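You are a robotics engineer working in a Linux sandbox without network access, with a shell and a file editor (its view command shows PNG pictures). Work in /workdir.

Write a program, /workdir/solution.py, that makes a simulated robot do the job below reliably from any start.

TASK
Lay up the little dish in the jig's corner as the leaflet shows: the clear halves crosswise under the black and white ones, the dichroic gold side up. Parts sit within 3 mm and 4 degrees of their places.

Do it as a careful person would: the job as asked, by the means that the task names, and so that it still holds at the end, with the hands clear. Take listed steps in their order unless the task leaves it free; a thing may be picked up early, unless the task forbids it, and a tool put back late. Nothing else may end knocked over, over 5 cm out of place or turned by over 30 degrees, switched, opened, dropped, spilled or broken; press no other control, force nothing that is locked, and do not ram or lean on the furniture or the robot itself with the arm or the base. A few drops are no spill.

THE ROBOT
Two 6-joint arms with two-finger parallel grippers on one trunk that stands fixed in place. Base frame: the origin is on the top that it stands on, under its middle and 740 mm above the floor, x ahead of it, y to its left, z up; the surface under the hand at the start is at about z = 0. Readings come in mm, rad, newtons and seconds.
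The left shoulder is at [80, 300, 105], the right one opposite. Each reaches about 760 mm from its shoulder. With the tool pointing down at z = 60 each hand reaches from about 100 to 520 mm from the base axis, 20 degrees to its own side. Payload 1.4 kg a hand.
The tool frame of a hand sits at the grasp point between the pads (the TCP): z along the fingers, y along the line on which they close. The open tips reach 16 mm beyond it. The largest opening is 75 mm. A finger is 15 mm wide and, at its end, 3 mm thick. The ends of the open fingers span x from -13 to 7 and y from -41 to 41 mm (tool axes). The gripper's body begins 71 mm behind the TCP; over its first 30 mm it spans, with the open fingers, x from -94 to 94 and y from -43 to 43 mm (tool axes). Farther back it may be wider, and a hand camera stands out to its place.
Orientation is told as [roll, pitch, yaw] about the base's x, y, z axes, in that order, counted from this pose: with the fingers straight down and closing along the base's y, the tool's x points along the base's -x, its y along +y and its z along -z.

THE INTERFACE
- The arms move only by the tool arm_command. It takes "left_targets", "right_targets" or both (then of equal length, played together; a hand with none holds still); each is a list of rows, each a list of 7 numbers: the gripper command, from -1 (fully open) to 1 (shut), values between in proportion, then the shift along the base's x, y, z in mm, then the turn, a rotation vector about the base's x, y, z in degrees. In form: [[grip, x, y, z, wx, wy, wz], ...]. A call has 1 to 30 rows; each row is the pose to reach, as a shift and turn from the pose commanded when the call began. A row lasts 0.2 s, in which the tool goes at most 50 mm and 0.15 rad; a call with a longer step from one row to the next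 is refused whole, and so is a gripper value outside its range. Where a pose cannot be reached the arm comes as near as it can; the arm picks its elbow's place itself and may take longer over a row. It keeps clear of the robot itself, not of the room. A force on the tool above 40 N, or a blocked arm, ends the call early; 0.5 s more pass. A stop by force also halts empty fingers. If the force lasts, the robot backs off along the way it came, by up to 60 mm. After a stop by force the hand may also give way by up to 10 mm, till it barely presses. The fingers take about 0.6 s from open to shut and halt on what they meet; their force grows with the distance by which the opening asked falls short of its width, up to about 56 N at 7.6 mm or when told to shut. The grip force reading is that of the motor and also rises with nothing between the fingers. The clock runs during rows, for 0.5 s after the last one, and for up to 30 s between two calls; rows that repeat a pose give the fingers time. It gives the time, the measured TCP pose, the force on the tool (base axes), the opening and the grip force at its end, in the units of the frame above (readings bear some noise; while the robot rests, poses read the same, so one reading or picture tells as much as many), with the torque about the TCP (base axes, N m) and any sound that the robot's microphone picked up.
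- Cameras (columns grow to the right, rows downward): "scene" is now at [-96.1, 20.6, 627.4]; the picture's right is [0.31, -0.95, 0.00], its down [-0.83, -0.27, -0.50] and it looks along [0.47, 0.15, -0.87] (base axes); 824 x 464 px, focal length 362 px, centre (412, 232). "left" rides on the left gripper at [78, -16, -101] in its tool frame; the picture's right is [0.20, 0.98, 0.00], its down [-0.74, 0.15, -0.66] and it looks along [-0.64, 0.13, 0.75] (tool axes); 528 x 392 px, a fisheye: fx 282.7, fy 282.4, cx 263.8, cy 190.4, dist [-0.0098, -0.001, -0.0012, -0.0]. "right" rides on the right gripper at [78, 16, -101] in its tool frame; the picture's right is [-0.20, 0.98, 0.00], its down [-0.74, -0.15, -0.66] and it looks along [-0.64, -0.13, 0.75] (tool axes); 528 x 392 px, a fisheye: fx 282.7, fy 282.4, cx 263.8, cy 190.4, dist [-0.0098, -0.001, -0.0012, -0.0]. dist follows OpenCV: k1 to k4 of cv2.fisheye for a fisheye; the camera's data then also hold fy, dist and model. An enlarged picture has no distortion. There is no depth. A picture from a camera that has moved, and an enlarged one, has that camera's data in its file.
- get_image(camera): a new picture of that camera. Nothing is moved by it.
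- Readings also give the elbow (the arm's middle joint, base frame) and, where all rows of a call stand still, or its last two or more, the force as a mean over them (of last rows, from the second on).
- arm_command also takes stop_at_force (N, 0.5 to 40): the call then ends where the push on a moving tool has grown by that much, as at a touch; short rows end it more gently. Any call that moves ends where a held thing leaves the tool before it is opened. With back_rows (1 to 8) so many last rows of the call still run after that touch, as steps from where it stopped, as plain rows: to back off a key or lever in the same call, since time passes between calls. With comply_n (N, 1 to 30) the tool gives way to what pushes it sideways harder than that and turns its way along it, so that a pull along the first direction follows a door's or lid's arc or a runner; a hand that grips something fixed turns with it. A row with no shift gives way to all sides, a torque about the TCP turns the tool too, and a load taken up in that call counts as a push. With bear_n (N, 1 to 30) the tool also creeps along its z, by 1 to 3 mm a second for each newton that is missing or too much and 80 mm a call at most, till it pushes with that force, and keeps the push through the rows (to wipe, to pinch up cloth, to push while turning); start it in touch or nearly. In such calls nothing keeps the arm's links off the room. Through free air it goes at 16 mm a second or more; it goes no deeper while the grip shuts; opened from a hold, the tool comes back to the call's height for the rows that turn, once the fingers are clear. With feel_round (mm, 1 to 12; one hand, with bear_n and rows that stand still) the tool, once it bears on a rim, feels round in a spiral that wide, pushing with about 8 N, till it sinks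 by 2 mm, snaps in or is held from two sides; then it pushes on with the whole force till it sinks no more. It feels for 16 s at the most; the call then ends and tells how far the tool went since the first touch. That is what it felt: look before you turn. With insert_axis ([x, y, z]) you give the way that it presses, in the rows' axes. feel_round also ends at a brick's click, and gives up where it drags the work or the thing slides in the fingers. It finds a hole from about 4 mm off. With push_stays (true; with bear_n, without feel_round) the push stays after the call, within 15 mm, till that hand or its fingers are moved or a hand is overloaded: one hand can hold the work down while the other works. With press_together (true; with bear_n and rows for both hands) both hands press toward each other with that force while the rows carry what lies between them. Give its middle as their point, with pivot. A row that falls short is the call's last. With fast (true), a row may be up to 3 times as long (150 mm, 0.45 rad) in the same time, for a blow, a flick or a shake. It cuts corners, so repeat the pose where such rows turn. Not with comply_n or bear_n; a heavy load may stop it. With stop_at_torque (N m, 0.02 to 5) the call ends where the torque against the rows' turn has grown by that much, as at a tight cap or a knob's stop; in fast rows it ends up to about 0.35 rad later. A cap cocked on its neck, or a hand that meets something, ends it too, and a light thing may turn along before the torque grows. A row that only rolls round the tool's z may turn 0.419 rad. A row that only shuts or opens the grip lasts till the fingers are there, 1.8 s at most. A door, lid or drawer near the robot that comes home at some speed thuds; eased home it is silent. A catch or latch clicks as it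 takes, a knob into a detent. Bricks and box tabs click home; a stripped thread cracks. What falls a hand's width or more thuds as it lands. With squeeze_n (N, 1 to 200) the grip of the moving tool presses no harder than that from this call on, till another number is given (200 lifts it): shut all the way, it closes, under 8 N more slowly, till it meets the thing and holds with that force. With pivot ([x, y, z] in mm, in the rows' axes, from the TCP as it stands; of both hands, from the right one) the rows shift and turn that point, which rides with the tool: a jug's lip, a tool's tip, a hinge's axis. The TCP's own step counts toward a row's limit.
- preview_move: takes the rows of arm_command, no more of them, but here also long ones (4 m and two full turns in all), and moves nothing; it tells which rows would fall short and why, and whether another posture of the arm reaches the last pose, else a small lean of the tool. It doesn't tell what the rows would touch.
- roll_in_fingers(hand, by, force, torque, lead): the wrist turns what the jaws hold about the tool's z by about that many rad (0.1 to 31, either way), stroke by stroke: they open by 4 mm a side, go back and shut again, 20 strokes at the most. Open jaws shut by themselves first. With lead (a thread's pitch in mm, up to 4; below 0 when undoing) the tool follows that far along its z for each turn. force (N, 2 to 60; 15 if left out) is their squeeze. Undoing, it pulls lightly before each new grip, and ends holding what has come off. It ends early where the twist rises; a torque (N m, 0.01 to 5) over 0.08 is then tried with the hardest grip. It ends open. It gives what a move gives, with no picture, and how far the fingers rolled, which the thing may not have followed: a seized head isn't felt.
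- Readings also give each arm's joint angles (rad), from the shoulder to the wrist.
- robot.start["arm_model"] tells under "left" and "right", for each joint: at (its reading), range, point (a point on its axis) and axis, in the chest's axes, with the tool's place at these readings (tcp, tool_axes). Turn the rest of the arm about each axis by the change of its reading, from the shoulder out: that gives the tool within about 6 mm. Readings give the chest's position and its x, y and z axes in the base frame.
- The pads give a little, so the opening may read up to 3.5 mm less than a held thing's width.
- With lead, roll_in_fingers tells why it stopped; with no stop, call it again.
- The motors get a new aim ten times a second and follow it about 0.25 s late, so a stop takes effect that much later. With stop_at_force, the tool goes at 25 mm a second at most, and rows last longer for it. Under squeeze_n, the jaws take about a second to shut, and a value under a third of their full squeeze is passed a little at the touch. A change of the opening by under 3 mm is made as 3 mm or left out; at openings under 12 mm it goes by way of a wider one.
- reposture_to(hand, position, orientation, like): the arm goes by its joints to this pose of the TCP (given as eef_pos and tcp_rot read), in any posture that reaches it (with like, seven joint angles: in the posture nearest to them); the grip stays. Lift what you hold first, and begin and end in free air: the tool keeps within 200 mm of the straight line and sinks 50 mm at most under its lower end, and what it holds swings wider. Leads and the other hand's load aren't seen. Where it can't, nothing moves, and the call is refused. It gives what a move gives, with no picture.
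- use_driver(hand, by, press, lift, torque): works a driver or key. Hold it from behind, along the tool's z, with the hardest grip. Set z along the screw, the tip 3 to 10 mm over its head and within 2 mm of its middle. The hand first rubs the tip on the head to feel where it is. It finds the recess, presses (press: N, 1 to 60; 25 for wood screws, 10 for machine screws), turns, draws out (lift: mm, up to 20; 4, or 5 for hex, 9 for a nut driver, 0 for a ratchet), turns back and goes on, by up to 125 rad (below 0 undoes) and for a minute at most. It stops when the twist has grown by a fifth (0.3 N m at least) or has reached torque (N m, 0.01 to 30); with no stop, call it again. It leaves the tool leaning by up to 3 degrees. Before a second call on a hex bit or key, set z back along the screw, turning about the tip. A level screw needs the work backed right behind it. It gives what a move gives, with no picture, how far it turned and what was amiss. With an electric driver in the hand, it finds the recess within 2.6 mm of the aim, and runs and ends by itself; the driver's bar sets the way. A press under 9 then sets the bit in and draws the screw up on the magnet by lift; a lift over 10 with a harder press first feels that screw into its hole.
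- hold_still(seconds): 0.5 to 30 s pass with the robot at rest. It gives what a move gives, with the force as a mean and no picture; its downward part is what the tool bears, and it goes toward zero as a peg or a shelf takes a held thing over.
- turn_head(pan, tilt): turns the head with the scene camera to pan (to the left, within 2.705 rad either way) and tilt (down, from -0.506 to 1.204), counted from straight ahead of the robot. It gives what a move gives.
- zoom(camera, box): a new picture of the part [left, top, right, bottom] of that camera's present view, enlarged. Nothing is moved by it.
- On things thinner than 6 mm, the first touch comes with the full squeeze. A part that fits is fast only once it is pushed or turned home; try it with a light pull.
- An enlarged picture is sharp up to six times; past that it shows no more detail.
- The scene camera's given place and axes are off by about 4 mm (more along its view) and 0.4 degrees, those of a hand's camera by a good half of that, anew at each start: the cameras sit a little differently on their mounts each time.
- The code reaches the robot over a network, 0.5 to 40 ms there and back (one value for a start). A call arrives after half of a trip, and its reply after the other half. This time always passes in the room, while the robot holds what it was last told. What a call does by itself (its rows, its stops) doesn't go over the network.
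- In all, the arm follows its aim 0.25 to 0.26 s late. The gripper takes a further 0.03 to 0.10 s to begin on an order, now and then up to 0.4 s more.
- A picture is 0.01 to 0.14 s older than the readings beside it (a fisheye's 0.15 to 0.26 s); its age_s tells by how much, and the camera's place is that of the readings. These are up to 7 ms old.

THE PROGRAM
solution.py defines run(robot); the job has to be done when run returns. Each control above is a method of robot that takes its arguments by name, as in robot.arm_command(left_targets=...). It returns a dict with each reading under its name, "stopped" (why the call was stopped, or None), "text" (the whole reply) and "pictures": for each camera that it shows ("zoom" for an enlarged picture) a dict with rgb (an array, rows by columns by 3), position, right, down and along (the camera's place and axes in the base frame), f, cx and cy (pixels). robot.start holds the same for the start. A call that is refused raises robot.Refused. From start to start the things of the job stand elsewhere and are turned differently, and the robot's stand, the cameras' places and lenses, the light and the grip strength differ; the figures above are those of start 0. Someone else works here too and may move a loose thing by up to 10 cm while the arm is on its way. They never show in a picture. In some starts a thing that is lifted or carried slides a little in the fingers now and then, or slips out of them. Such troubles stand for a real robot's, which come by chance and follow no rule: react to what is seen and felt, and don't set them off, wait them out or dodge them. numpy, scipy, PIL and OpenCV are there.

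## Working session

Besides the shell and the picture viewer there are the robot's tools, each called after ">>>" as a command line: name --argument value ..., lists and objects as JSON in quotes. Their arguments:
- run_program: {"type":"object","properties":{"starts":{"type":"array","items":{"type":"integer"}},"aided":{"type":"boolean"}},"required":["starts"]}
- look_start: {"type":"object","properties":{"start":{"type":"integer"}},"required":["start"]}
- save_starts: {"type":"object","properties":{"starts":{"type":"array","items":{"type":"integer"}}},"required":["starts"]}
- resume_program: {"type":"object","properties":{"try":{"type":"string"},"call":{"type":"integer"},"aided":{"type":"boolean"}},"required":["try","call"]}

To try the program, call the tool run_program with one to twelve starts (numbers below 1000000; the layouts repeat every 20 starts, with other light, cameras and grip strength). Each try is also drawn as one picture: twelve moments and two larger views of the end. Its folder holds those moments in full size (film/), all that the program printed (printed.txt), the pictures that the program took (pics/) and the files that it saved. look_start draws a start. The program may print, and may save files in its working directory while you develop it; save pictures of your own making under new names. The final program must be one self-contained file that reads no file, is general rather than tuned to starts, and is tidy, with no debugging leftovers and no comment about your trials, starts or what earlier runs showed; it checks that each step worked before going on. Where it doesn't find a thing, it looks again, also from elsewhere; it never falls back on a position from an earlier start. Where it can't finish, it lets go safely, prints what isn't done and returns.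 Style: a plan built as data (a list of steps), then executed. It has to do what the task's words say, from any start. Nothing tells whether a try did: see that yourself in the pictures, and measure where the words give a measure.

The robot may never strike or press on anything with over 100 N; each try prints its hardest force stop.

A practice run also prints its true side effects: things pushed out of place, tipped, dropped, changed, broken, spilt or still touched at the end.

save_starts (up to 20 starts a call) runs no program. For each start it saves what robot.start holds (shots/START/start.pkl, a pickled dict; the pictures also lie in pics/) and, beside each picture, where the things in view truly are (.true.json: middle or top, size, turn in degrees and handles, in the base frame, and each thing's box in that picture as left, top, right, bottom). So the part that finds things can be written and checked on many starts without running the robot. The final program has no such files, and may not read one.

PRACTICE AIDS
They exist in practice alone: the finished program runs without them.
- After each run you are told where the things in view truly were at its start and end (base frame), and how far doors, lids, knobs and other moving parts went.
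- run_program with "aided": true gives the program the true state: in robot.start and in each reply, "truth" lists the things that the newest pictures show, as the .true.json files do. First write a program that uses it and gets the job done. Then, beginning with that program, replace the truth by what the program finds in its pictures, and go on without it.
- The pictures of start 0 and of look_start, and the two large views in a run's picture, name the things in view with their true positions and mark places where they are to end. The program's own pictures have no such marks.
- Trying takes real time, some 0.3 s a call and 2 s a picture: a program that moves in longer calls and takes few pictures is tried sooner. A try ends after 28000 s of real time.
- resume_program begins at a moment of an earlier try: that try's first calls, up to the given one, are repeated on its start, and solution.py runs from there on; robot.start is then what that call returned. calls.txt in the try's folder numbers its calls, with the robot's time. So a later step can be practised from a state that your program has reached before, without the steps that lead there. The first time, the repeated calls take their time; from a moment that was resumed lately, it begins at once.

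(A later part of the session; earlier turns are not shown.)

View /workdir/dev/all1.png

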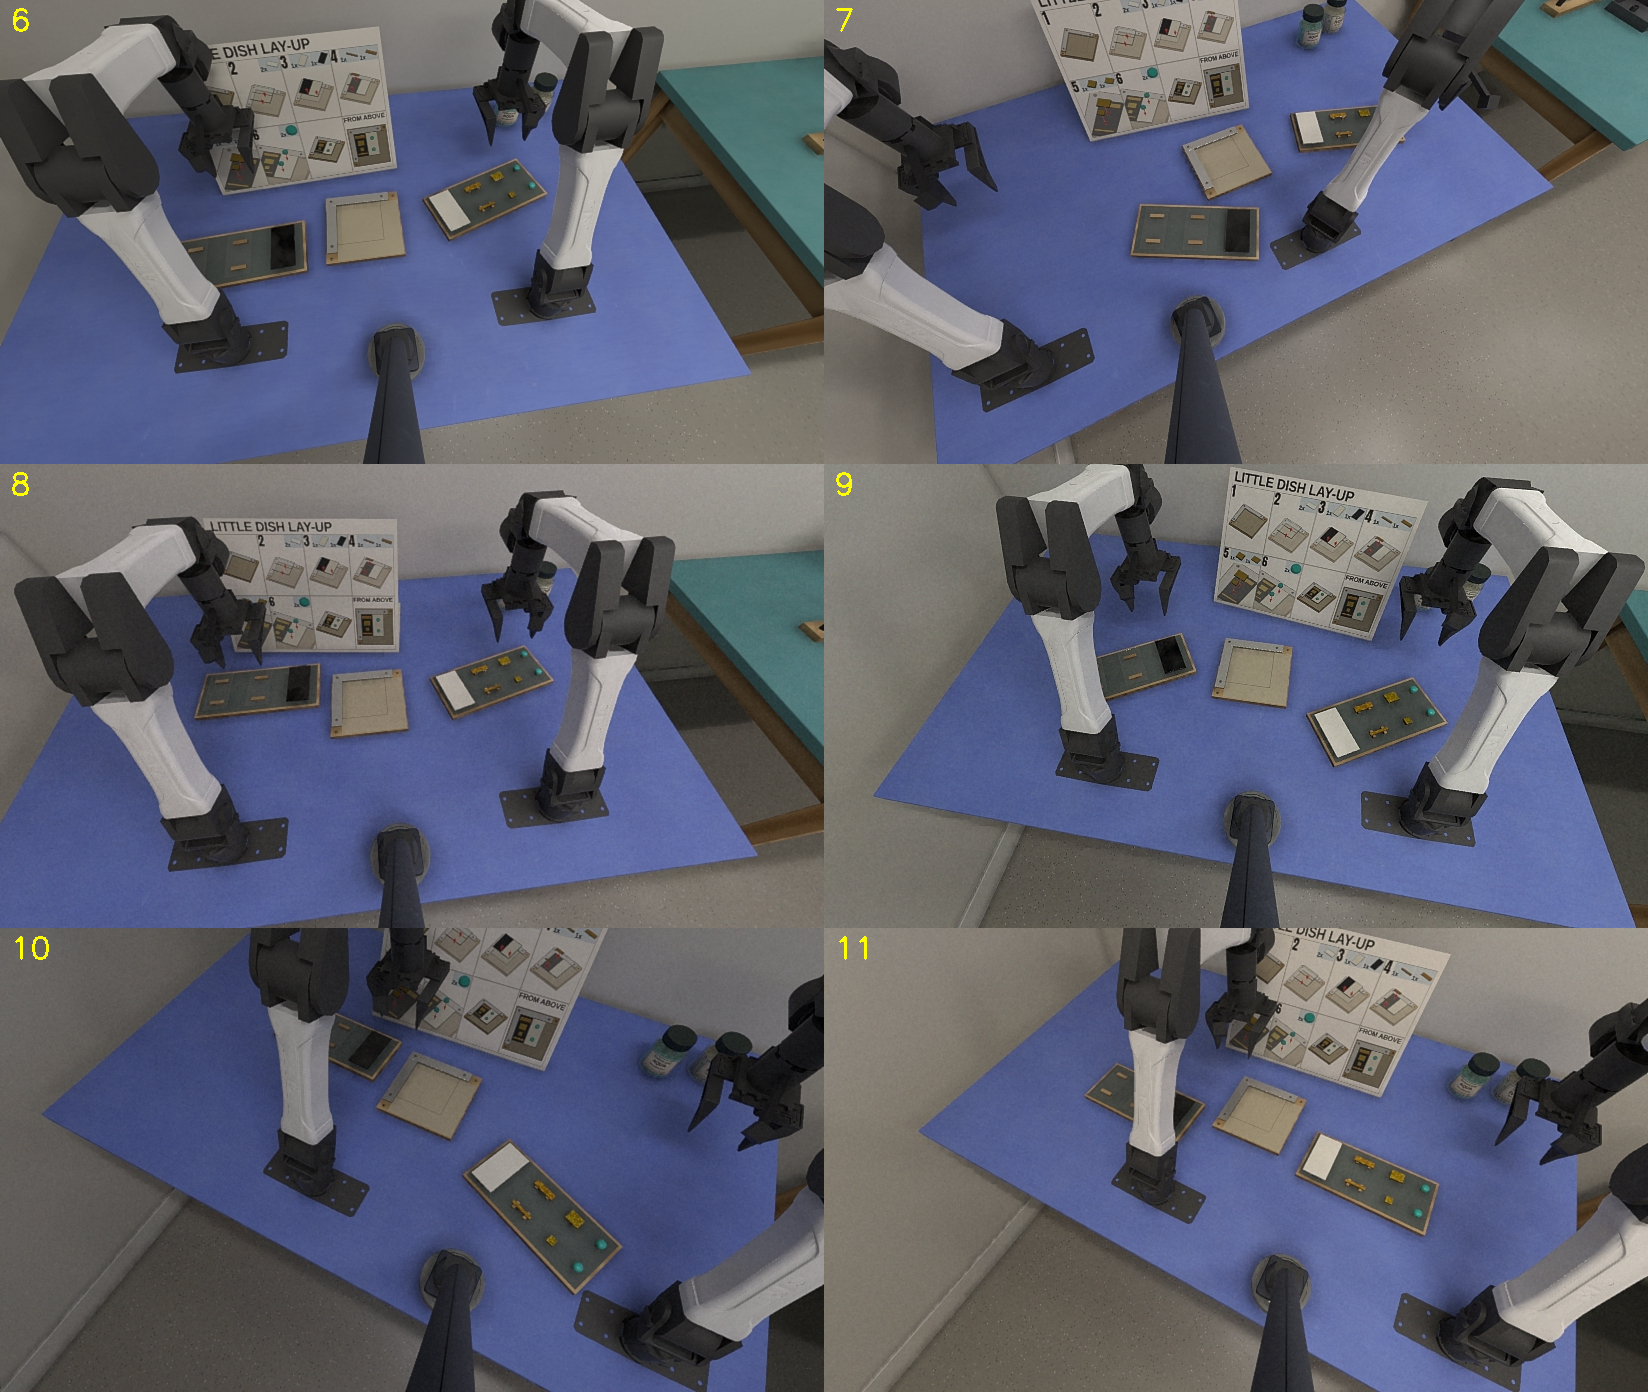

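View /workdir/dev/all2.png

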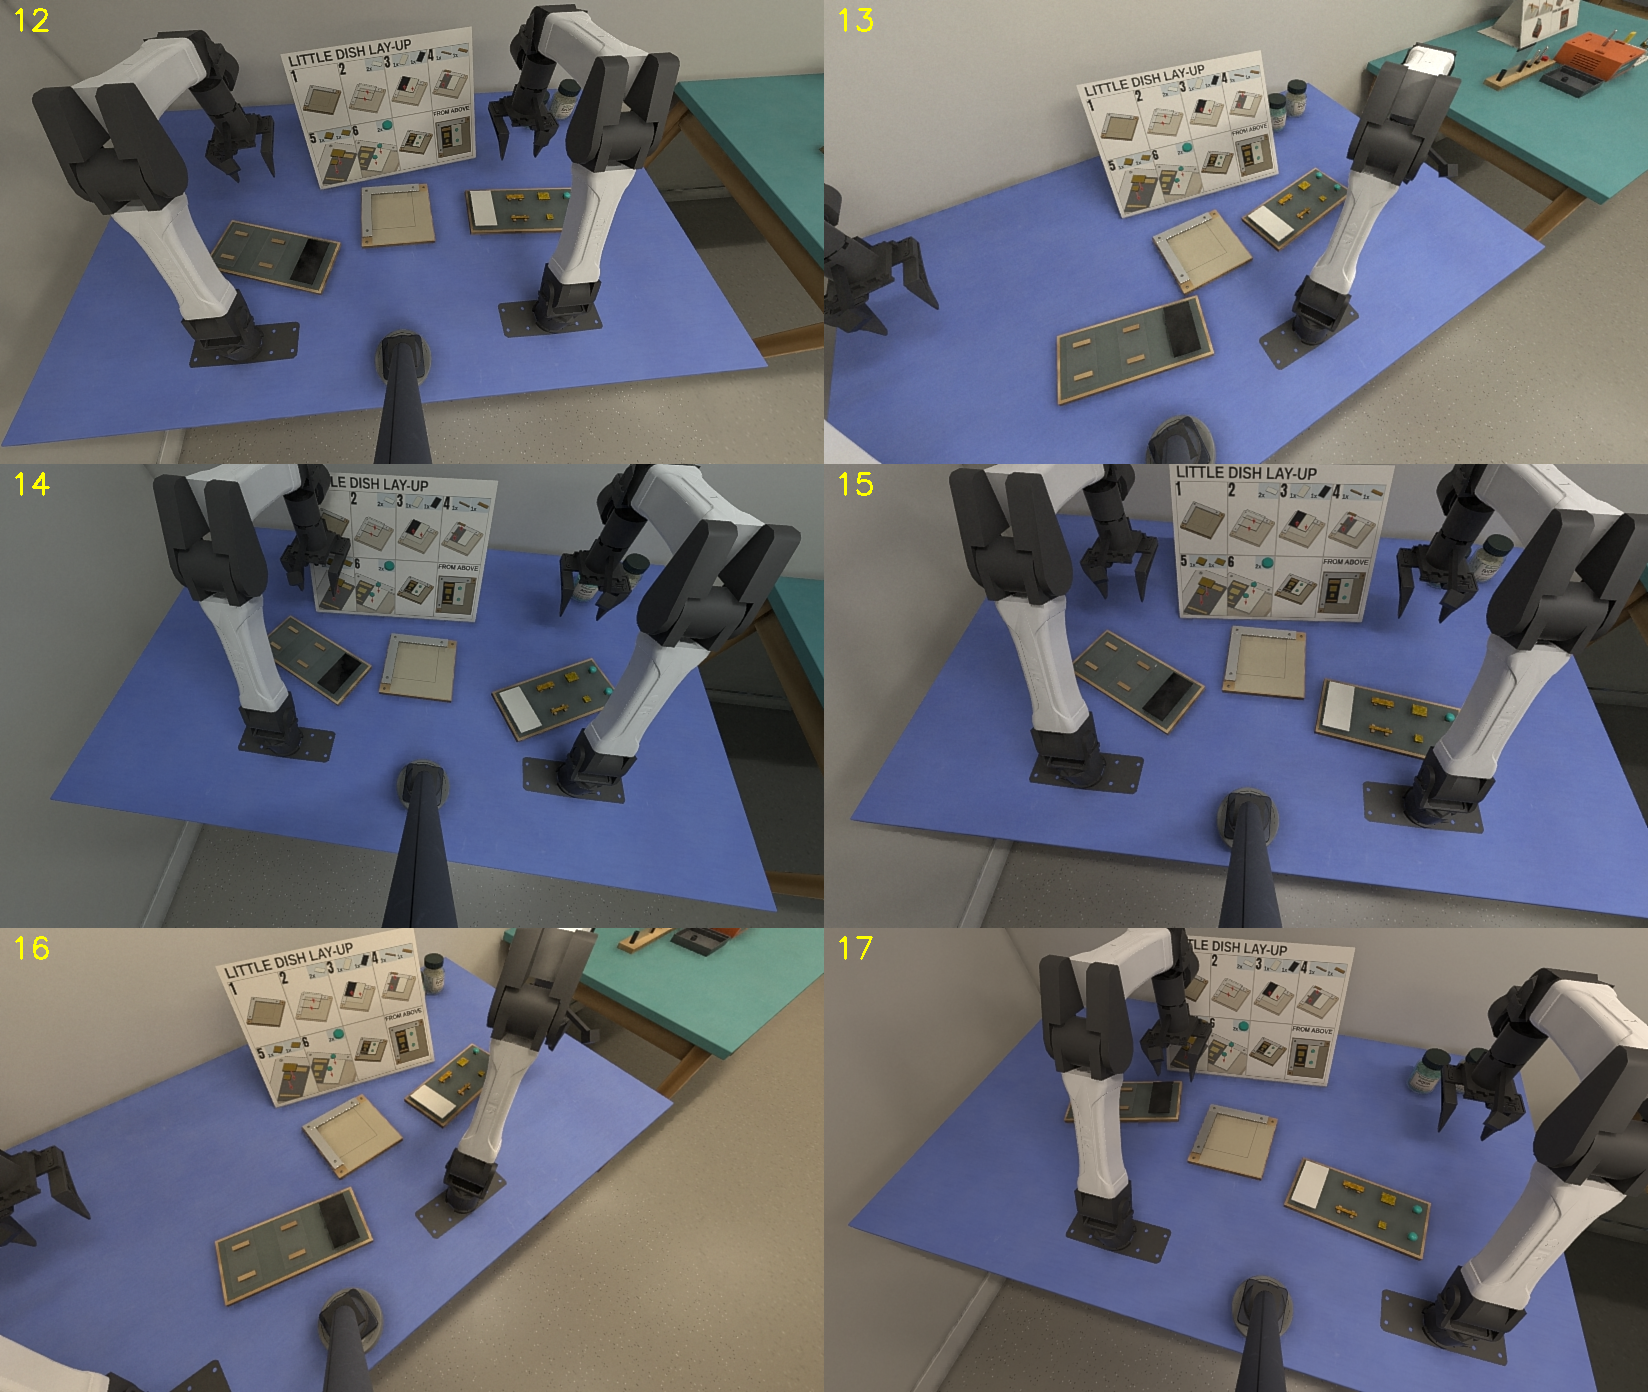

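```bash
cd /workdir; cat > solution.py <<'E'
import numpy as np, cv2, pickle
def save(n,p):
    cv2.imwrite(n+'.png',p['rgb'][...,::-1])
    print(n,p['rgb'].shape,{k:v for k,v in p.items() if k!='rgb'})
def run(robot):
    print(robot.start.get('truth'))
    print([a for a in dir(robot)])
    for n,b in dict(leaf=[340,0,580,165],l1=[345,15,465,90],l2=[455,15,575,90],l3=[345,85,465,160],l4=[445,85,565,160],above=[490,90,555,155],jig=[385,150,495,245],r1=[240,160,390,275],r2=[485,205,645,300]).items():
        r=robot.zoom(camera='scene',box=b)
        save(n,r['pictures']['zoom'])
    print(r['text'])
    print(r.keys())
E
```

```text
(no output)
```

>>> run_program --starts '[15]' --aided true

```text
start 15: the program ran to its end; ended at 0 s after 9 calls; force stops 0; side effects: none; picture: runs/002_start15/film.png
truly, at the start (base frame, mm): clear glass half middle [299.0, 339.0, 21.0], turned -117.0 degrees; clear glass half middle [258.0, 259.0, 21.0], turned -117.0 degrees; black glass half middle [218.0, 179.0, 21.0], turned -117.0 degrees; white glass half middle [234.0, -157.0, 21.0], turned -99.0 degrees; broad dichroic bar middle [250.0, -243.0, 21.0], turned -99.0 degrees; slim dichroic bar middle [191.0, -234.0, 21.0], turned -99.0 degrees; dichroic oblong middle [239.0, -312.0, 21.0], turned -99.0 degrees; little dichroic square middle [180.0, -303.0, 21.0], turned -99.0 degrees; turquoise frit pebble middle [231.0, -368.0, 23.0], turned -99.0 degrees; ribbed sheet rest middle [258.0, 259.0, 10.0], turned -117.0 degrees; ribbed offcut rest middle [218.0, -256.0, 10.0], turned -99.0 degrees; sealed aqua frit jar middle [630.0, -420.0, 48.0], turned -102.0 degrees; lay-up leaflet middle [545.0, -4.0, 133.0], turned -85.0 degrees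; sealed ivory frit jar middle [660.0, -520.0, 48.0], turned -82.0 degrees
truly, at the end (base frame, mm): clear glass half middle [299.0, 339.0, 21.0], turned -117.0 degrees; clear glass half middle [258.0, 259.0, 21.0], turned -117.0 degrees; black glass half middle [218.0, 179.0, 21.0], turned -117.0 degrees; white glass half middle [234.0, -157.0, 21.0], turned -99.0 degrees; broad dichroic bar middle [250.0, -243.0, 21.0], turned -99.0 degrees; slim dichroic bar middle [191.0, -234.0, 21.0], turned -99.0 degrees; dichroic oblong middle [239.0, -312.0, 21.0], turned -99.0 degrees; little dichroic square middle [180.0, -303.0, 21.0], turned -99.0 degrees; turquoise frit pebble middle [231.0, -368.0, 23.0], turned -99.0 degrees; ribbed sheet rest middle [258.0, 259.0, 10.0], turned -117.0 degrees; ribbed offcut rest middle [218.0, -256.0, 10.0], turned -99.0 degrees; sealed aqua frit jar middle [630.0, -420.0, 48.0], turned -102.0 degrees; lay-up leaflet middle [545.0, -4.0, 133.0], turned -85.0 degrees; sealed ivory frit jar middle [660.0, -520.0, 48.0], turned -82.0 degrees
__', '__static_attributes__', '__str__', '__subclasshook__', '__weakref__', '_answer', '_n', 'start']
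leaf (464, 824, 3) {'position': array([-95. ,   7.2, 625.6]), 'right': array([ 0.1088, -0.9941,  0.    ]), 'down': array([-0.8743, -0.0957, -0.4759]), 'along': array([ 0.4731,  0.0518, -0.8795]), 'f': 976.6, 'cx': 277.0, 'cy': 652.4, 'age_s': 0.11}
l1 (464, 824, 3) {'position': array([-95. ,   7.2, 625.6]), 'right': array([ 0.1088, -0.9941,  0.    ]), 'down': array([-0.8743, -0.0957, -0.4759]), 'along': array([ 0.4731,  0.0518, -0.8795]), 'f': 2148.5, 'cx': 455.3, 'cy': 1342.5, 'age_s': 0.107}
l2 (464, 824, 3) {'position': array([-95. ,   7.2, 625.6]), 'right': array([ 0.1088, -0.9941,  0.    ]), 'down': array([-0.8743, -0.0957, -0.4759]), 'along': array([ 0.4731,  0.0518, -0.8795]), 'f': 2148.5, 'cx': -225.2, 'cy': 1342.5, 'age_s': 0.09}
l3 (464, 824, 3) {'position': array([-95. ,   7.2, 625.6]), 'right': array([ 0.1088, -0.9941,  0.    ]), 'down': array([-0.8743, -0.0957, -0.4759]), 'along': array([ 0.4731,  0.0518, -0.8795]), 'f': 2148.5, 'cx': 455.3, 'cy': 909.4, 'age_s': 0.087}
l4 (464, 824, 3) {'position': array([-95. ,   7.2, 625.6]), 'right': array([ 0.1088, -0.9941,  0.    ]), 'down': array([-0.8743, -0.0957, -0.4759]), 'along': array([ 0.4731,  0.0518, -0.8795]), 'f': 2148.5, 'cx': -163.4, 'cy': 909.4, 'age_s': 0.094}
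above (464, 824, 3) {'position': array([-95. ,   7.2, 625.6]), 'right': array([ 0.1088, -0.9941,  0.    ]), 'down': array([-0.8743, -0.0957, -0.4759]), 'along': array([ 0.4731,  0.0518, -0.8795]), 'f': 2479.0, 'cx': -376.8, 'cy': 1013.7, 'age_s': 0.101}
jig (464, 824, 3) {'position': array([-95. ,   7.2, 625.6]), 'right': array([ 0.1088, -0.9941,  0.    ]), 'down': array([-0.8743, -0.0957, -0.4759]), 'along': array([ 0.4731,  0.0518, -0.8795]), 'f': 1696.2, 'cx': 275.2, 'cy': 400.5, 'age_s': 0.107}
r1 (464, 824, 3) {'position': array([-95. ,   7.2, 625.6]), 'right': array([ 0.1088, -0.9941,  0.    ]), 'down': array([-0.8743, -0.0957, -0.4759]), 'along': array([ 0.4731,  0.0518, -0.8795]), 'f': 1401.2, 'cx': 803.4, 'cy': 290.5, 'age_s': 0.104}
r2 (464, 824, 3) {'position': array([-95. ,   7.2, 625.6]), 'right': array([ 0.1088, -0.9941,  0.    ]), 'down': array([-0.8743, -0.0957, -0.4759]), 'along': array([ 0.4731,  0.0518, -0.8795]), 'f': 1696.2, 'cx': -335.3, 'cy': 131.9, 'age_s': 0.111}
4.88 times; it has an f, cx and cy of its own
dict_keys(['stopped', 'text', '4.88 times; it has an f, cx and cy of its own', 'truth', 'pictures'])
```

>>> look_start --start 15

```text
time: 0.0
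left_eef_pos: [397.8, 296.7, 103.9]
left_tcp_rot: [-0.004, 0.023, 0.0]
left_contact_force: [-0.1, 0.2, -0.6]
left_ft_torque: [0.0, -0.05, 0.02]
left_opening: 75.0
left_finger_force: 0.1
left_joint angles: [0.007, 0.45, 0.0, 1.36, 1.354, 1.567, 0.007]
left_elbow: [194.9, 299.0, 343.1]
right_eef_pos: [397.6, -296.5, 118.2]
right_tcp_rot: [0.005, 0.035, 0.002]
right_contact_force: [0.0, 0.4, -0.3]
right_ft_torque: [0.02, 0.0, 0.01]
right_opening: 75.0
right_finger_force: 0.0
right_joint angles: [0.007, 0.464, 0.0, 1.285, 1.428, 1.566, 0.005]
right_elbow: [197.8, -299.1, 341.0]
chest position: [0.1, -0.1, 105.0]
chest axes: [[1.0, 0.0, 0.0], [0.0, 1.0, 0.0], [0.0, 0.0, 1.0]]
head pan, tilt: [0.108, 1.075]
pictures: runs/003_start15/pics/000_scene.png, runs/003_start15/pics/000_right.png, runs/003_start15/pics/000_left.png
```

```bash
cd /workdir; ls -R runs | head -60; head -c 1500 runs/002_start15/printed.txt; cat runs/002_start15/calls.txt
```

```text
runs:
002_start15
003_start15

runs/002_start15:
above.png
calls.txt
film
film.png
jig.png
l1.png
l2.png
l3.png
l4.png
leaf.png
pics
printed.txt
r1.png
r2.png
solution.py

runs/002_start15/film:
00_0s.png
01_0s.png
02_0s.png
03_0s.png
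04_0s.png
05_0s.png
06_0s.png
07_0s.png
08_0s.png
09_0s.png
10_0s.png
11_0s.png

runs/002_start15/pics:
000_left.json
000_left.png
000_right.json
000_right.png
000_scene.json
000_scene.png
001_zoom.json
001_zoom.png
002_zoom.json
002_zoom.png
003_zoom.json
003_zoom.png
004_zoom.json
004_zoom.png
005_zoom.json
005_zoom.png
006_zoom.json
006_zoom.png
007_zoom.json
007_zoom.png
008_zoom.json
008_zoom.png
009_zoom.json
009_zoom.png
[{'name': 'clear glass half', 'centre': [299.0, 339.0, 21.0], 'size': [50.0, 100.0, 3.0], 'yaw': -117.0, 'tilt': 0, 'foot_top_z': [19.0, 22.0]}, {'name': 'clear glass half', 'centre': [258.0, 259.0, 21.0], 'size': [50.0, 100.0, 3.0], 'yaw': -117.0, 'tilt': 0, 'foot_top_z': [19.0, 22.0]}, {'name': 'black glass half', 'centre': [218.0, 179.0, 21.0], 'size': [50.0, 100.0, 3.0], 'yaw': -117.0, 'tilt': 0, 'foot_top_z': [19.0, 22.0]}, {'name': 'white glass half', 'centre': [234.0, -157.0, 21.0], 'size': [50.0, 100.0, 3.0], 'yaw': -99.0, 'tilt': 0, 'foot_top_z': [19.0, 22.0]}, {'name': 'broad dichroic bar', 'centre': [250.0, -243.0, 21.0], 'size': [42.0, 12.0, 3.0], 'yaw': -99.0, 'tilt': 0, 'foot_top_z': [19.0, 22.0]}, {'name': 'slim dichroic bar', 'centre': [191.0, -234.0, 21.0], 'size': [42.0, 6.0, 3.0], 'yaw': -99.0, 'tilt': 0, 'foot_top_z': [19.0, 22.0]}, {'name': 'dichroic oblong', 'centre': [239.0, -312.0, 21.0], 'size': [27.0, 21.0, 3.0], 'yaw': -99.0, 'tilt': 0, 'foot_top_z': [19.0, 22.0]}, {'name': 'little dichroic square', 'centre': [180.0, -303.0, 21.0], 'size': [14.0, 14.0, 3.0], 'yaw': -99.0, 'tilt': 0, 'foot_top_z': [19.0, 22.0]}, {'name': 'turquoise frit pebble', 'centre': [231.0, -368.0, 23.0], 'size': [16.0, 16.0, 9.0], 'yaw': -99.0, 'tilt': 0, 'foot_top_z': [19.0, 28.0]}, {'name': 'ribbed sheet rest', 'centre': [258.0, 259.0, 10.0], 'size':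 [270.0, 124.0, 19.0], 'yaw': -117.0, 'tilt': 0, 'foot_top_z': [0.0, 19.0]}, {'name': 'ribbed offcut rest', 'centre': [218.0, -1 0.0 s zoom
2 0.1 s zoom
3 0.1 s zoom
4 0.1 s zoom
5 0.2 s zoom
6 0.2 s zoom
7 0.3 s zoom
8 0.3 s zoom
9 0.3 s zoom
```

View /workdir/runs/002_start15/film.png

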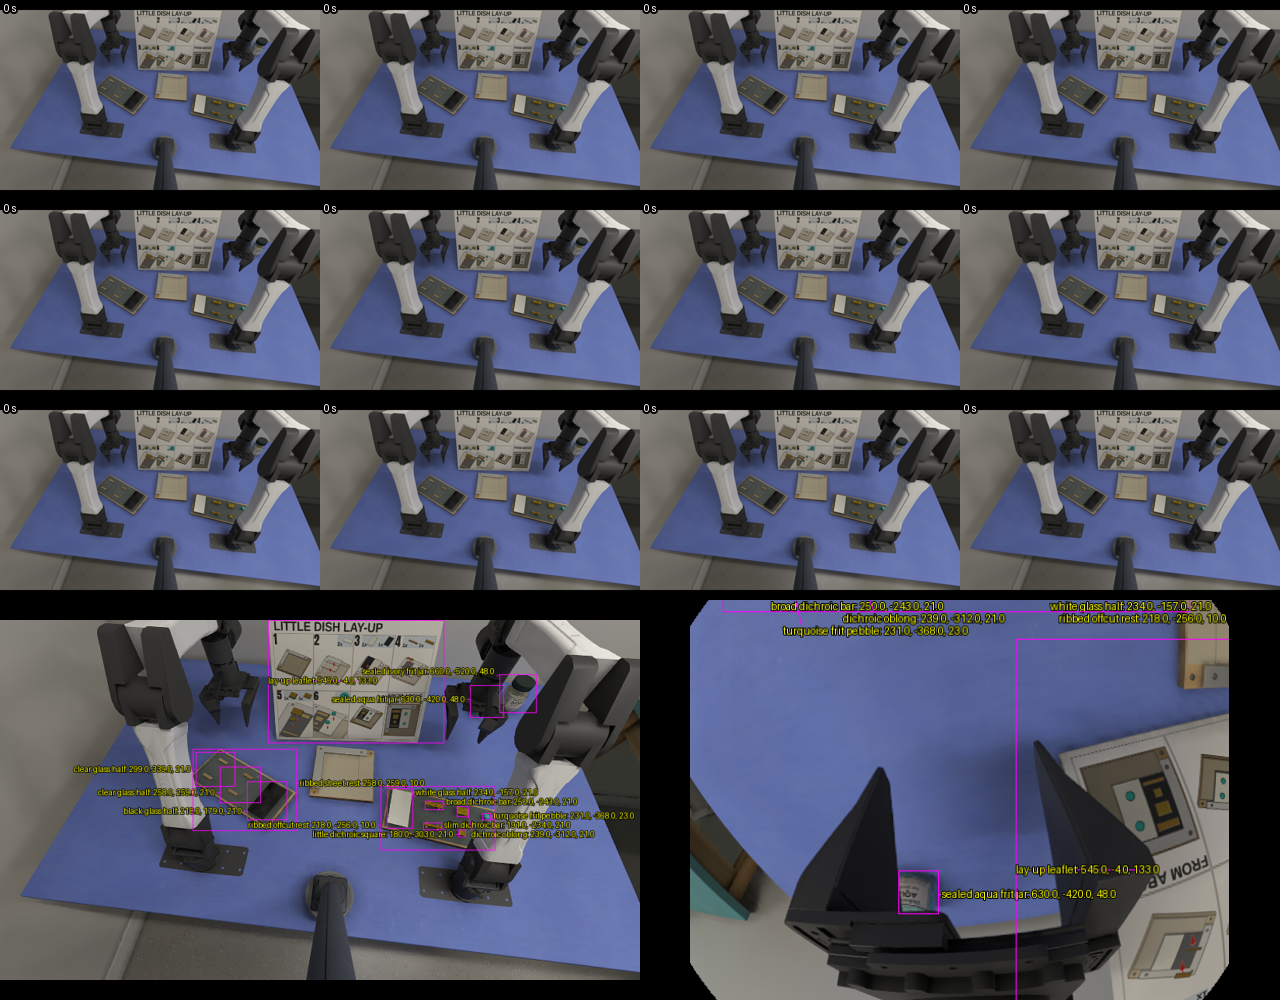

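```bash
cd /workdir/runs/002_start15; python3 -c "
import cv2,numpy as np
r=lambda n:cv2.imread(n+'.png')
cv2.imwrite('/workdir/dev/a.png',np.vstack([np.hstack([r('l1'),r('l2')]),np.hstack([r('l3'),r('l4')])]))
cv2.imwrite('/workdir/dev/b.png',np.vstack([np.hstack([r('above'),r('jig')]),np.hstack([r('r1'),r('r2')])]))
"
```

```text
(no output)
```

View /workdir/dev/a.png

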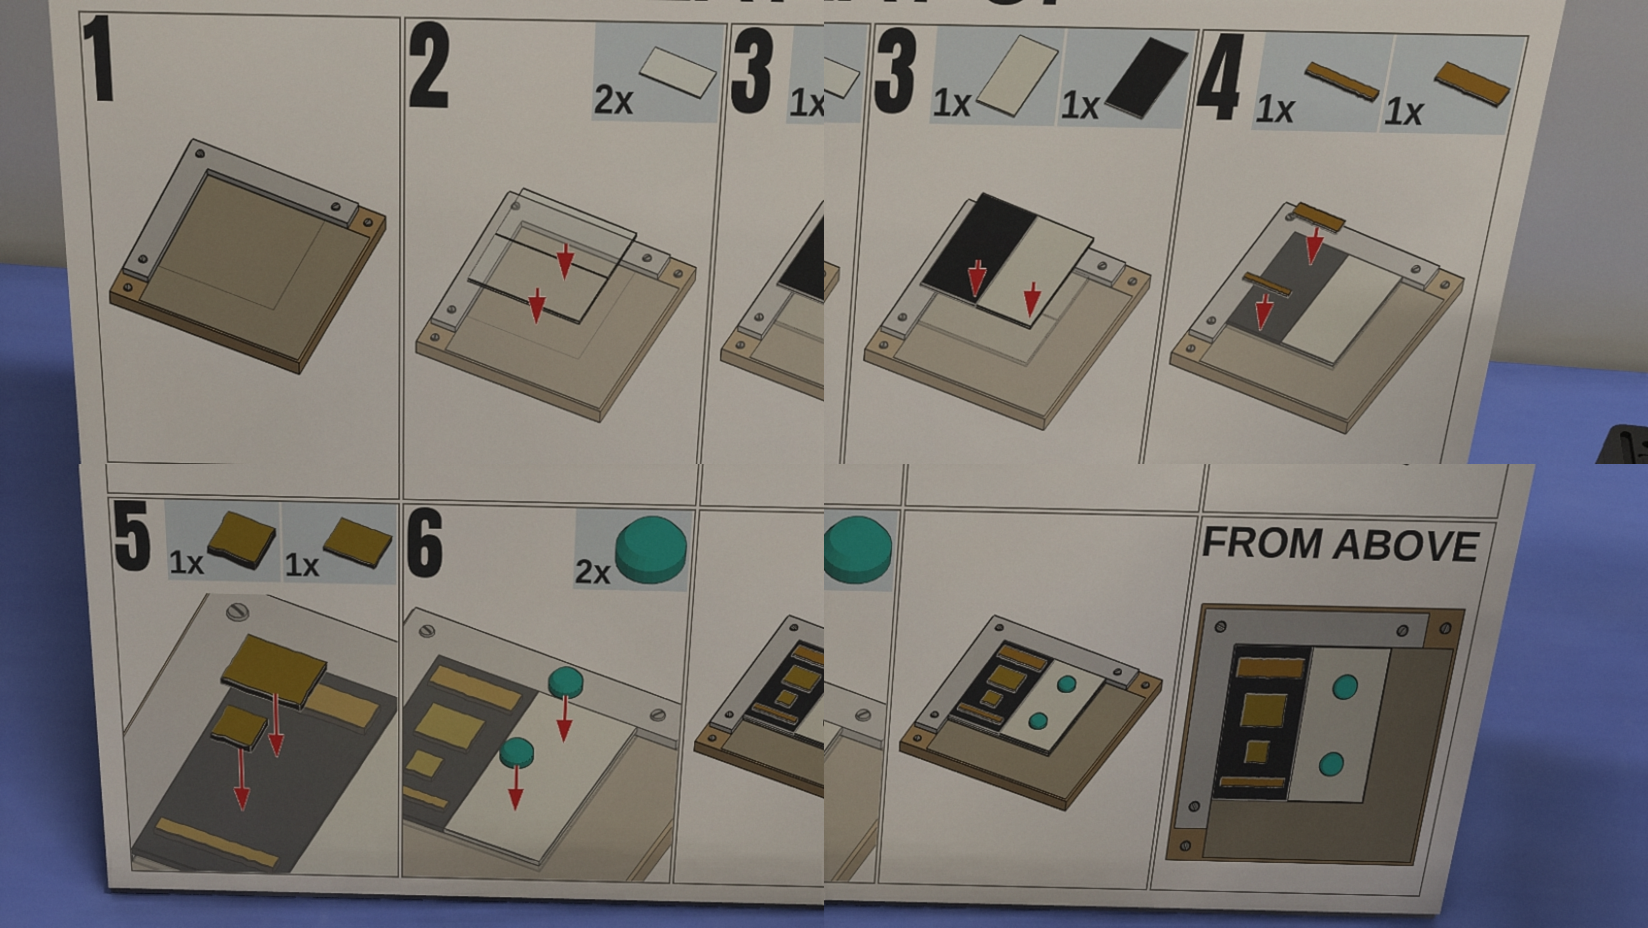

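View /workdir/dev/b.png

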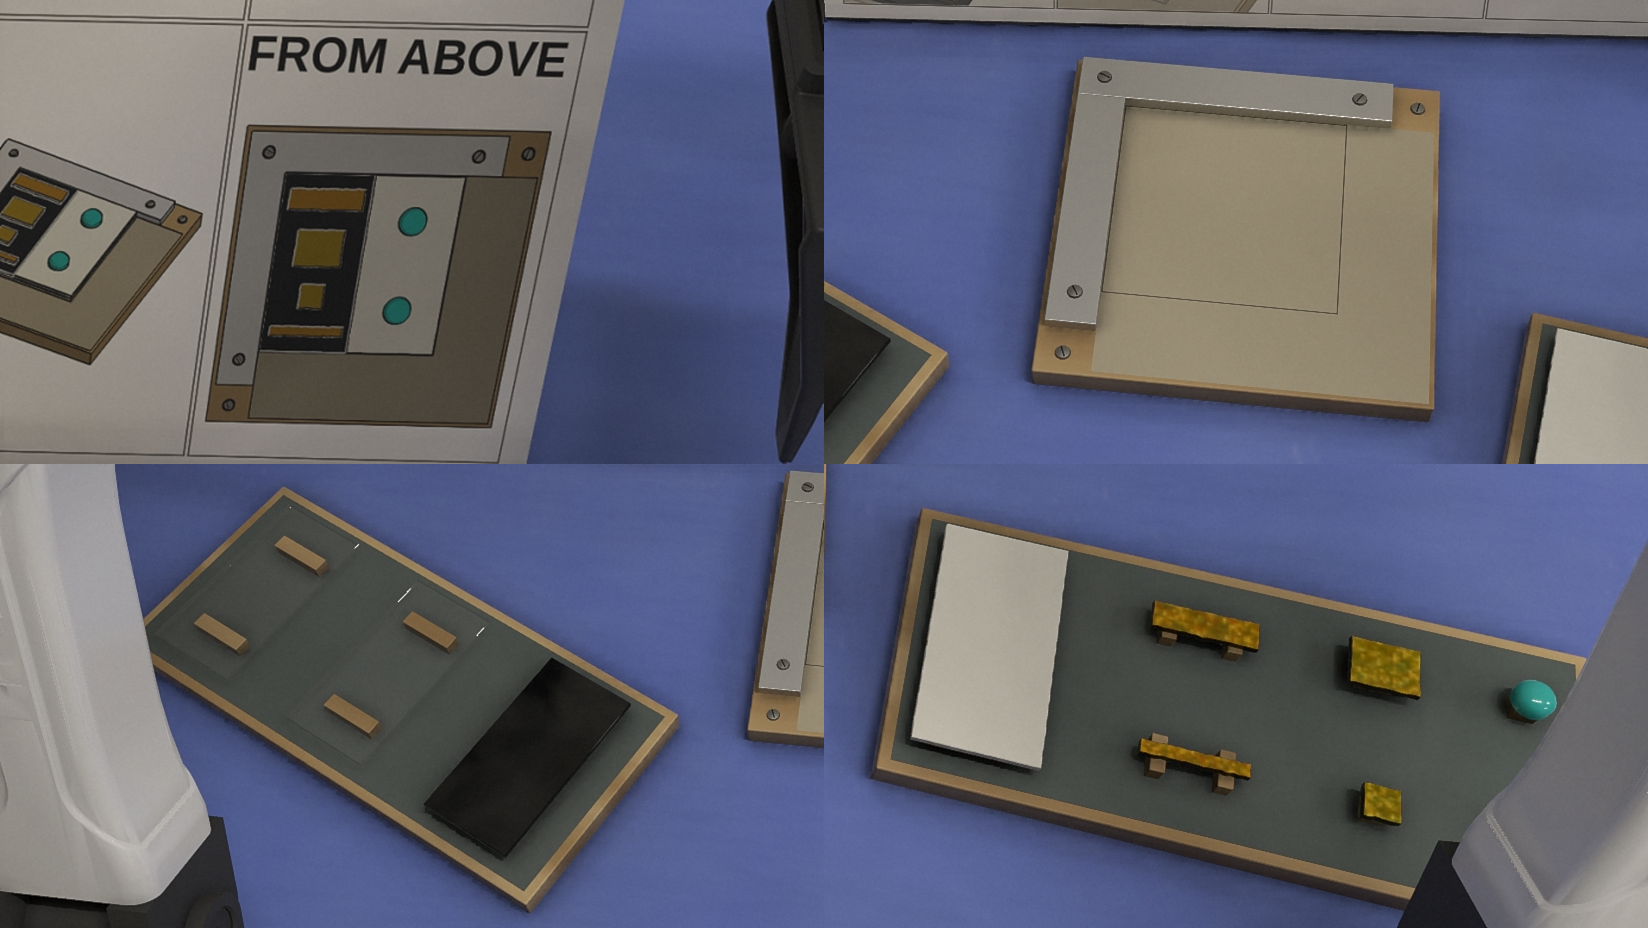

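```bash
cd /workdir; python3 -c "
import cv2,numpy as np
im=cv2.imread('runs/002_start15/above.png')
src=np.float32([[284.5,172],[465.5,177.5],[432.5,355],[260,352]])
S=6;o=35
dst=np.float32([[0,0],[100,0],[100,100],[0,100]])*S+o*S
H=cv2.getPerspectiveTransform(src,dst)
w=cv2.warpPerspective(im,H,(190*S,190*S),flags=cv2.INTER_CUBIC)
w=cv2.convertScaleAbs(w,alpha=1.6)
for k in range(-30,150,10):
    cv2.putText(w,str(k),((k+o)*S-8,12),0,.4,(0,0,255));cv2.line(w,((k+o)*S,14),((k+o)*S,24),(0,0,255))
    cv2.putText(w,str(k),(0,(k+o)*S+4),0,.4,(0,0,255));cv2.line(w,(26,(k+o)*S),(36,(k+o)*S),(0,0,255))
cv2.imwrite('dev/a.png',w)
h=cv2.cvtColor(w,cv2.COLOR_BGR2HSV)
m=((h[...,1]>140)&(h[...,2]>70)).astype(np.uint8)
n,l,st,c=cv2.connectedComponentsWithStats(m)
for i in range(1,n):
    if st[i,4]>1500: print(c[i]/S-o,st[i,2:4]/S)
"
```

```text
[25.27443899 13.92378448] [40.33333333 10.83333333]
[74.99140712 24.43964455] [14.33333333 14.66666667]
[24.84281633 40.61490696] [25.5 19.5]
[24.45724789 67.41411548] [12.5        12.66666667]
[74.67846351 74.52222803] [14.66666667 14.66666667]
[24.13777592 87.50125733] [40.33333333  4.83333333]
```

View /workdir/dev/a.png

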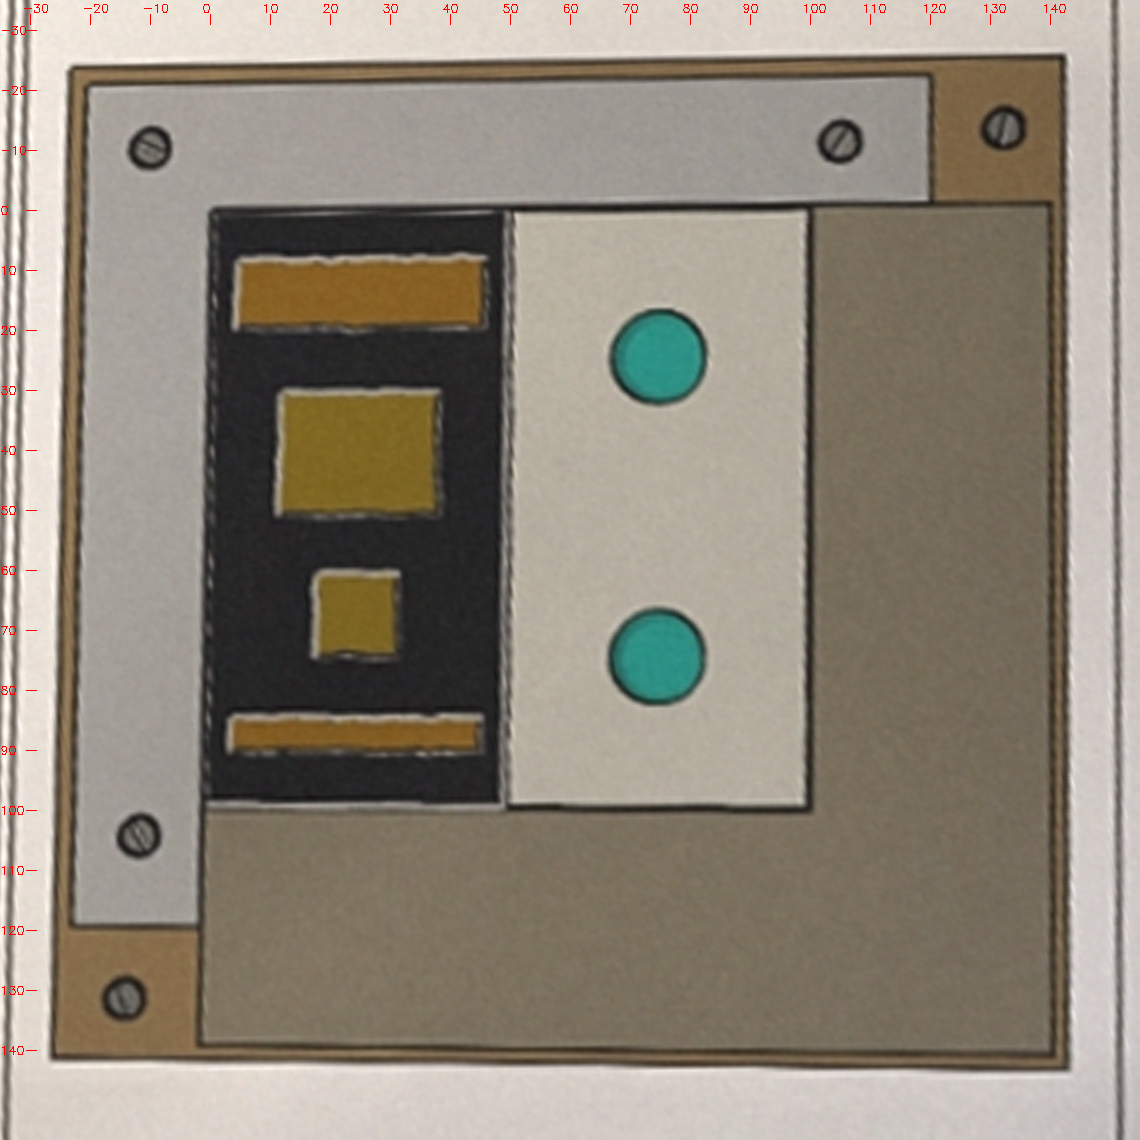

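```bash
cd /workdir; cat > dev/lib0.py <<'E'
import numpy as np, cv2, pickle, time
from scipy.spatial.transform import Rotation as Rot
R0=np.diag([-1.,1,-1])
def rpy(r): return Rot.from_euler('xyz',r).as_matrix()@R0
LOG=[]
def keep(tag,r):
    d={k:v for k,v in r.items() if k!='pictures'}
    d['pics']={c:{k:v for k,v in p.items()} for c,p in r.get('pictures',{}).items()}
    LOG.append((tag,d))
class Arm:
    def __init__(s,robot,side):
        s.robot=robot;s.side=side;s.r=robot.start
        s.p=np.array(s.r[side+'_eef_pos']);s.R=rpy(s.r[side+'_tcp_rot']);s.g=-1
    def pos(s): return np.array(s.r[s.side+'_eef_pos'])
    def rot(s): return rpy(s.r[s.side+'_tcp_rot'])
    def move(s,dp,dw=(0,0,0),g=None,step=25,hold=1,**kw):
        dp=np.array(dp,float);dw=np.array(dw,float)
        if g is not None: s.g=g
        n=int(max(1,np.ceil(np.linalg.norm(dp)/step),np.ceil(np.linalg.norm(dw)/7)))
        rows=[[s.g,*(dp*k/n),*(dw*k/n)] for k in range(1,n+1)]
        rows+=[rows[-1]]*hold
        t=time.time()
        s.r=s.robot.arm_command(**{s.side+'_targets':[[float(x) for x in r] for r in rows]},**kw)
        s.p=s.p+dp;s.R=Rot.from_rotvec(dw,degrees=True).as_matrix()@s.R
        q=s.side
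        print(f"{q} t={s.r['time']:.1f} rt={time.time()-t:.1f} cmd",s.p.round(1),'meas',s.pos(),'rot',s.r[q+'_tcp_rot'],'F',s.r[q+'_contact_force'],'op',s.r[q+'_opening'],s.r[q+'_finger_force'],s.r['stopped'],list(s.r.get('pictures',{})))
        return s.r
    def goto(s,p,yaw,n=2,**kw):
        for i in range(n):
            dw=Rot.from_matrix(rpy([0,0,np.radians(yaw)])@s.rot().T).as_rotvec(degrees=True)
            s.move(np.array(p)-s.pos(),dw,**kw)
E
cat dev/lib0.py > solution.py; cat >> solution.py <<'E'
def run(robot):
    L=Arm(robot,'left')
    keep('start',robot.start)
    def shots(tag):
        keep(tag,L.r)
        t=time.time()
        r=robot.get_image(camera='left');keep(tag+'_img',r);print('img',time.time()-t)
        t=time.time()
        r=robot.zoom(camera='left',box=[114,30,414,250]);keep(tag+'_zoom',r);print('zoom',time.time()-t)
        r=robot.zoom(camera='scene',box=[340,100,540,250]);keep(tag+'_scene',r)
    L.goto([300,200,130],0,n=1)
    print(L.r['text'])
    L.goto([340,20,110],0); shots('a')
    L.goto([340,20,60],0); shots('b')
    for d in [1]*8+[-1]*12: L.move([d,0,0],hold=0)
    for d in [1]*8+[-1]*12: L.move([0,d,0],hold=0)
    for d in [1]*12+[-1]*12: L.move([0,0,d],hold=0)
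    L.goto([340,20,60],-90); shots('c')
    L.move([0,0,0],g=1,hold=4); shots('d')
    print(robot.hold_still(seconds=3)['text'])
    pickle.dump(LOG,open('log.pkl','wb'))
E
```

```text
(no output)
```

>>> run_program --starts '[15]' --aided true

```text
start 15: the program ran to its end; ended at 62 s after 85 calls; force stops 0; side effects: none; picture: runs/004_start15/film.png
truly, at the start (base frame, mm): clear glass half middle [299.0, 339.0, 21.0], turned -117.0 degrees; clear glass half middle [258.0, 259.0, 21.0], turned -117.0 degrees; black glass half middle [218.0, 179.0, 21.0], turned -117.0 degrees; white glass half middle [234.0, -157.0, 21.0], turned -99.0 degrees; broad dichroic bar middle [250.0, -243.0, 21.0], turned -99.0 degrees; slim dichroic bar middle [191.0, -234.0, 21.0], turned -99.0 degrees; dichroic oblong middle [239.0, -312.0, 21.0], turned -99.0 degrees; little dichroic square middle [180.0, -303.0, 21.0], turned -99.0 degrees; turquoise frit pebble middle [231.0, -368.0, 23.0], turned -99.0 degrees; ribbed sheet rest middle [258.0, 259.0, 10.0], turned -117.0 degrees; ribbed offcut rest middle [218.0, -256.0, 10.0], turned -99.0 degrees; sealed aqua frit jar middle [630.0, -420.0, 48.0], turned -102.0 degrees; lay-up leaflet middle [545.0, -4.0, 133.0], turned -85.0 degrees; sealed ivory frit jar middle [660.0, -520.0, 48.0], turned -82.0 degrees
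truly, at the end (base frame, mm): clear glass half middle [299.0, 339.0, 21.0], turned -117.0 degrees; clear glass half middle [258.0, 259.0, 21.0], turned -117.0 degrees; black glass half middle [218.0, 179.0, 21.0], turned -117.0 degrees; white glass half middle [234.0, -157.0, 21.0], turned -99.0 degrees; broad dichroic bar middle [250.0, -243.0, 21.0], turned -99.0 degrees; slim dichroic bar middle [191.0, -234.0, 21.0], turned -99.0 degrees; dichroic oblong middle [239.0, -312.0, 21.0], turned -99.0 degrees; little dichroic square middle [180.0, -303.0, 21.0], turned -99.0 degrees; turquoise frit pebble middle [231.0, -368.0, 23.0], turned -99.0 degrees; turquoise frit pebble middle [171.0, -358.0, 23.0], turned -99.0 degrees; lay-up leaflet middle [545.0, -4.0, 133.0], turned -85.0 degrees; ribbed offcut rest middle [218.0, -256.0, 10.0], turned -99.0 degrees; ribbed sheet rest middle [258.0, 259.0, 10.0], turned -117.0 degrees; sealed aqua frit jar middle [630.0, -420.0, 48.0], turned -102.0 degrees; sealed ivory frit jar middle [660.0, -520.0, 48.0], turned -82.0 degrees
0.4 cmd [336.8  14.   70.2] meas [336.9  15.6  70.8] rot [0.0, -0.004, -0.003] F [1.3, -0.9, 0.5] op 75.0 0.1 None []
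left t=47.6 rt=0.5 cmd [336.8  14.   69.2] meas [336.8  15.6  70.8] rot [0.0, -0.002, -0.003] F [1.4, -0.2, -0.4] op 75.0 0.0 None []
left t=48.3 rt=0.4 cmd [336.8  14.   68.2] meas [336.7  15.9  69.3] rot [0.001, -0.002, -0.002] F [0.1, -0.1, 1.4] op 75.0 0.1 None []
left t=49.0 rt=0.5 cmd [336.8  14.   67.2] meas [336.8  15.1  68.7] rot [0.0, -0.003, -0.003] F [-3.3, 4.1, -0.1] op 75.0 0.1 None []
left t=49.7 rt=0.4 cmd [336.8  14.   66.2] meas [337.4  15.   68.6] rot [-0.002, -0.005, -0.004] F [0.8, -0.5, 1.7] op 75.0 0.0 None []
left t=50.4 rt=1.0 cmd [336.8  14.   65.2] meas [337.2  14.7  67.9] rot [-0.002, -0.005, -0.004] F [0.2, 0.1, 0.8] op 75.0 0.1 None []
left t=51.1 rt=0.5 cmd [336.8  14.   64.2] meas [336.5  15.6  64.9] rot [0.002, -0.002, -0.004] F [1.2, -0.2, 0.4] op 75.0 0.1 None []
left t=51.8 rt=0.5 cmd [336.8  14.   63.2] meas [336.5  15.3  64.6] rot [0.002, -0.002, -0.004] F [-0.6, 0.5, -0.5] op 75.0 0.1 None []
left t=52.5 rt=0.5 cmd [336.8  14.   62.2] meas [337.1  14.5  64.2] rot [-0.002, -0.006, -0.004] F [-0.1, 0.1, 1.5] op 75.0 0.1 None []
left t=55.8 rt=1.8 cmd [339.7  19.5  58. ] meas [339.9  20.6  55.7] rot [-0.007, 0.009, -1.564] F [2.3, -2.9, 0.1] op 75.0 0.1 None []
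left t=56.7 rt=1.1 cmd [339.8  18.9  62.3] meas [339.2  19.6  59.9] rot [0.0, 0.002, -1.569] F [2.3, -2.1, 0.7] op 75.0 0.1 None []
img 1.702690839767456
zoom 0.8714828491210938
left t=58.6 rt=1.1 cmd [339.8  18.9  62.3] meas [339.   19.4  60.5] rot [0.002, -0.002, -1.574] F [1.7, -0.8, 0.3] op 0.0 45.0 None []
img 1.080697774887085
zoom 0.9104022979736328
time: 62.2
left_eef_pos: [339.0, 19.4, 60.5]
left_tcp_rot: [0.002, -0.002, -1.574]
left_contact_force: [0.4, -1.7, -0.1]
left_mean force: [1.08, -1.3, 0.21]
left_ft_torque: [-0.02, -0.04, 0.03]
left_opening: 0.0
left_finger_force: 44.6
left_joint angles: [0.862, 0.632, 0.0, 1.25, 1.26, 1.573, -0.714]
left_elbow: [174.0, 166.8, 317.8]
right_eef_pos: [397.6, -296.3, 118.2]
right_tcp_rot: [0.007, 0.035, 0.002]
right_contact_force: [-0.1, -0.2, 0.0]
right_mean force: [-0.02, -0.14, -0.08]
right_ft_torque: [-0.01, -0.01, -0.04]
right_opening: 75.0
right_finger_force: 0.0
right_joint angles: [0.007, 0.464, 0.0, 1.285, 1.428, 1.564, 0.005]
right_elbow: [197.8, -299.1, 341.0]
chest position: [0.1, -0.1, 105.0]
chest axes: [[1.0, 0.0, 0.0], [0.0, 1.0, 0.0], [0.0, 0.0, 1.0]]
head pan, tilt: [0.108, 1.075]
```

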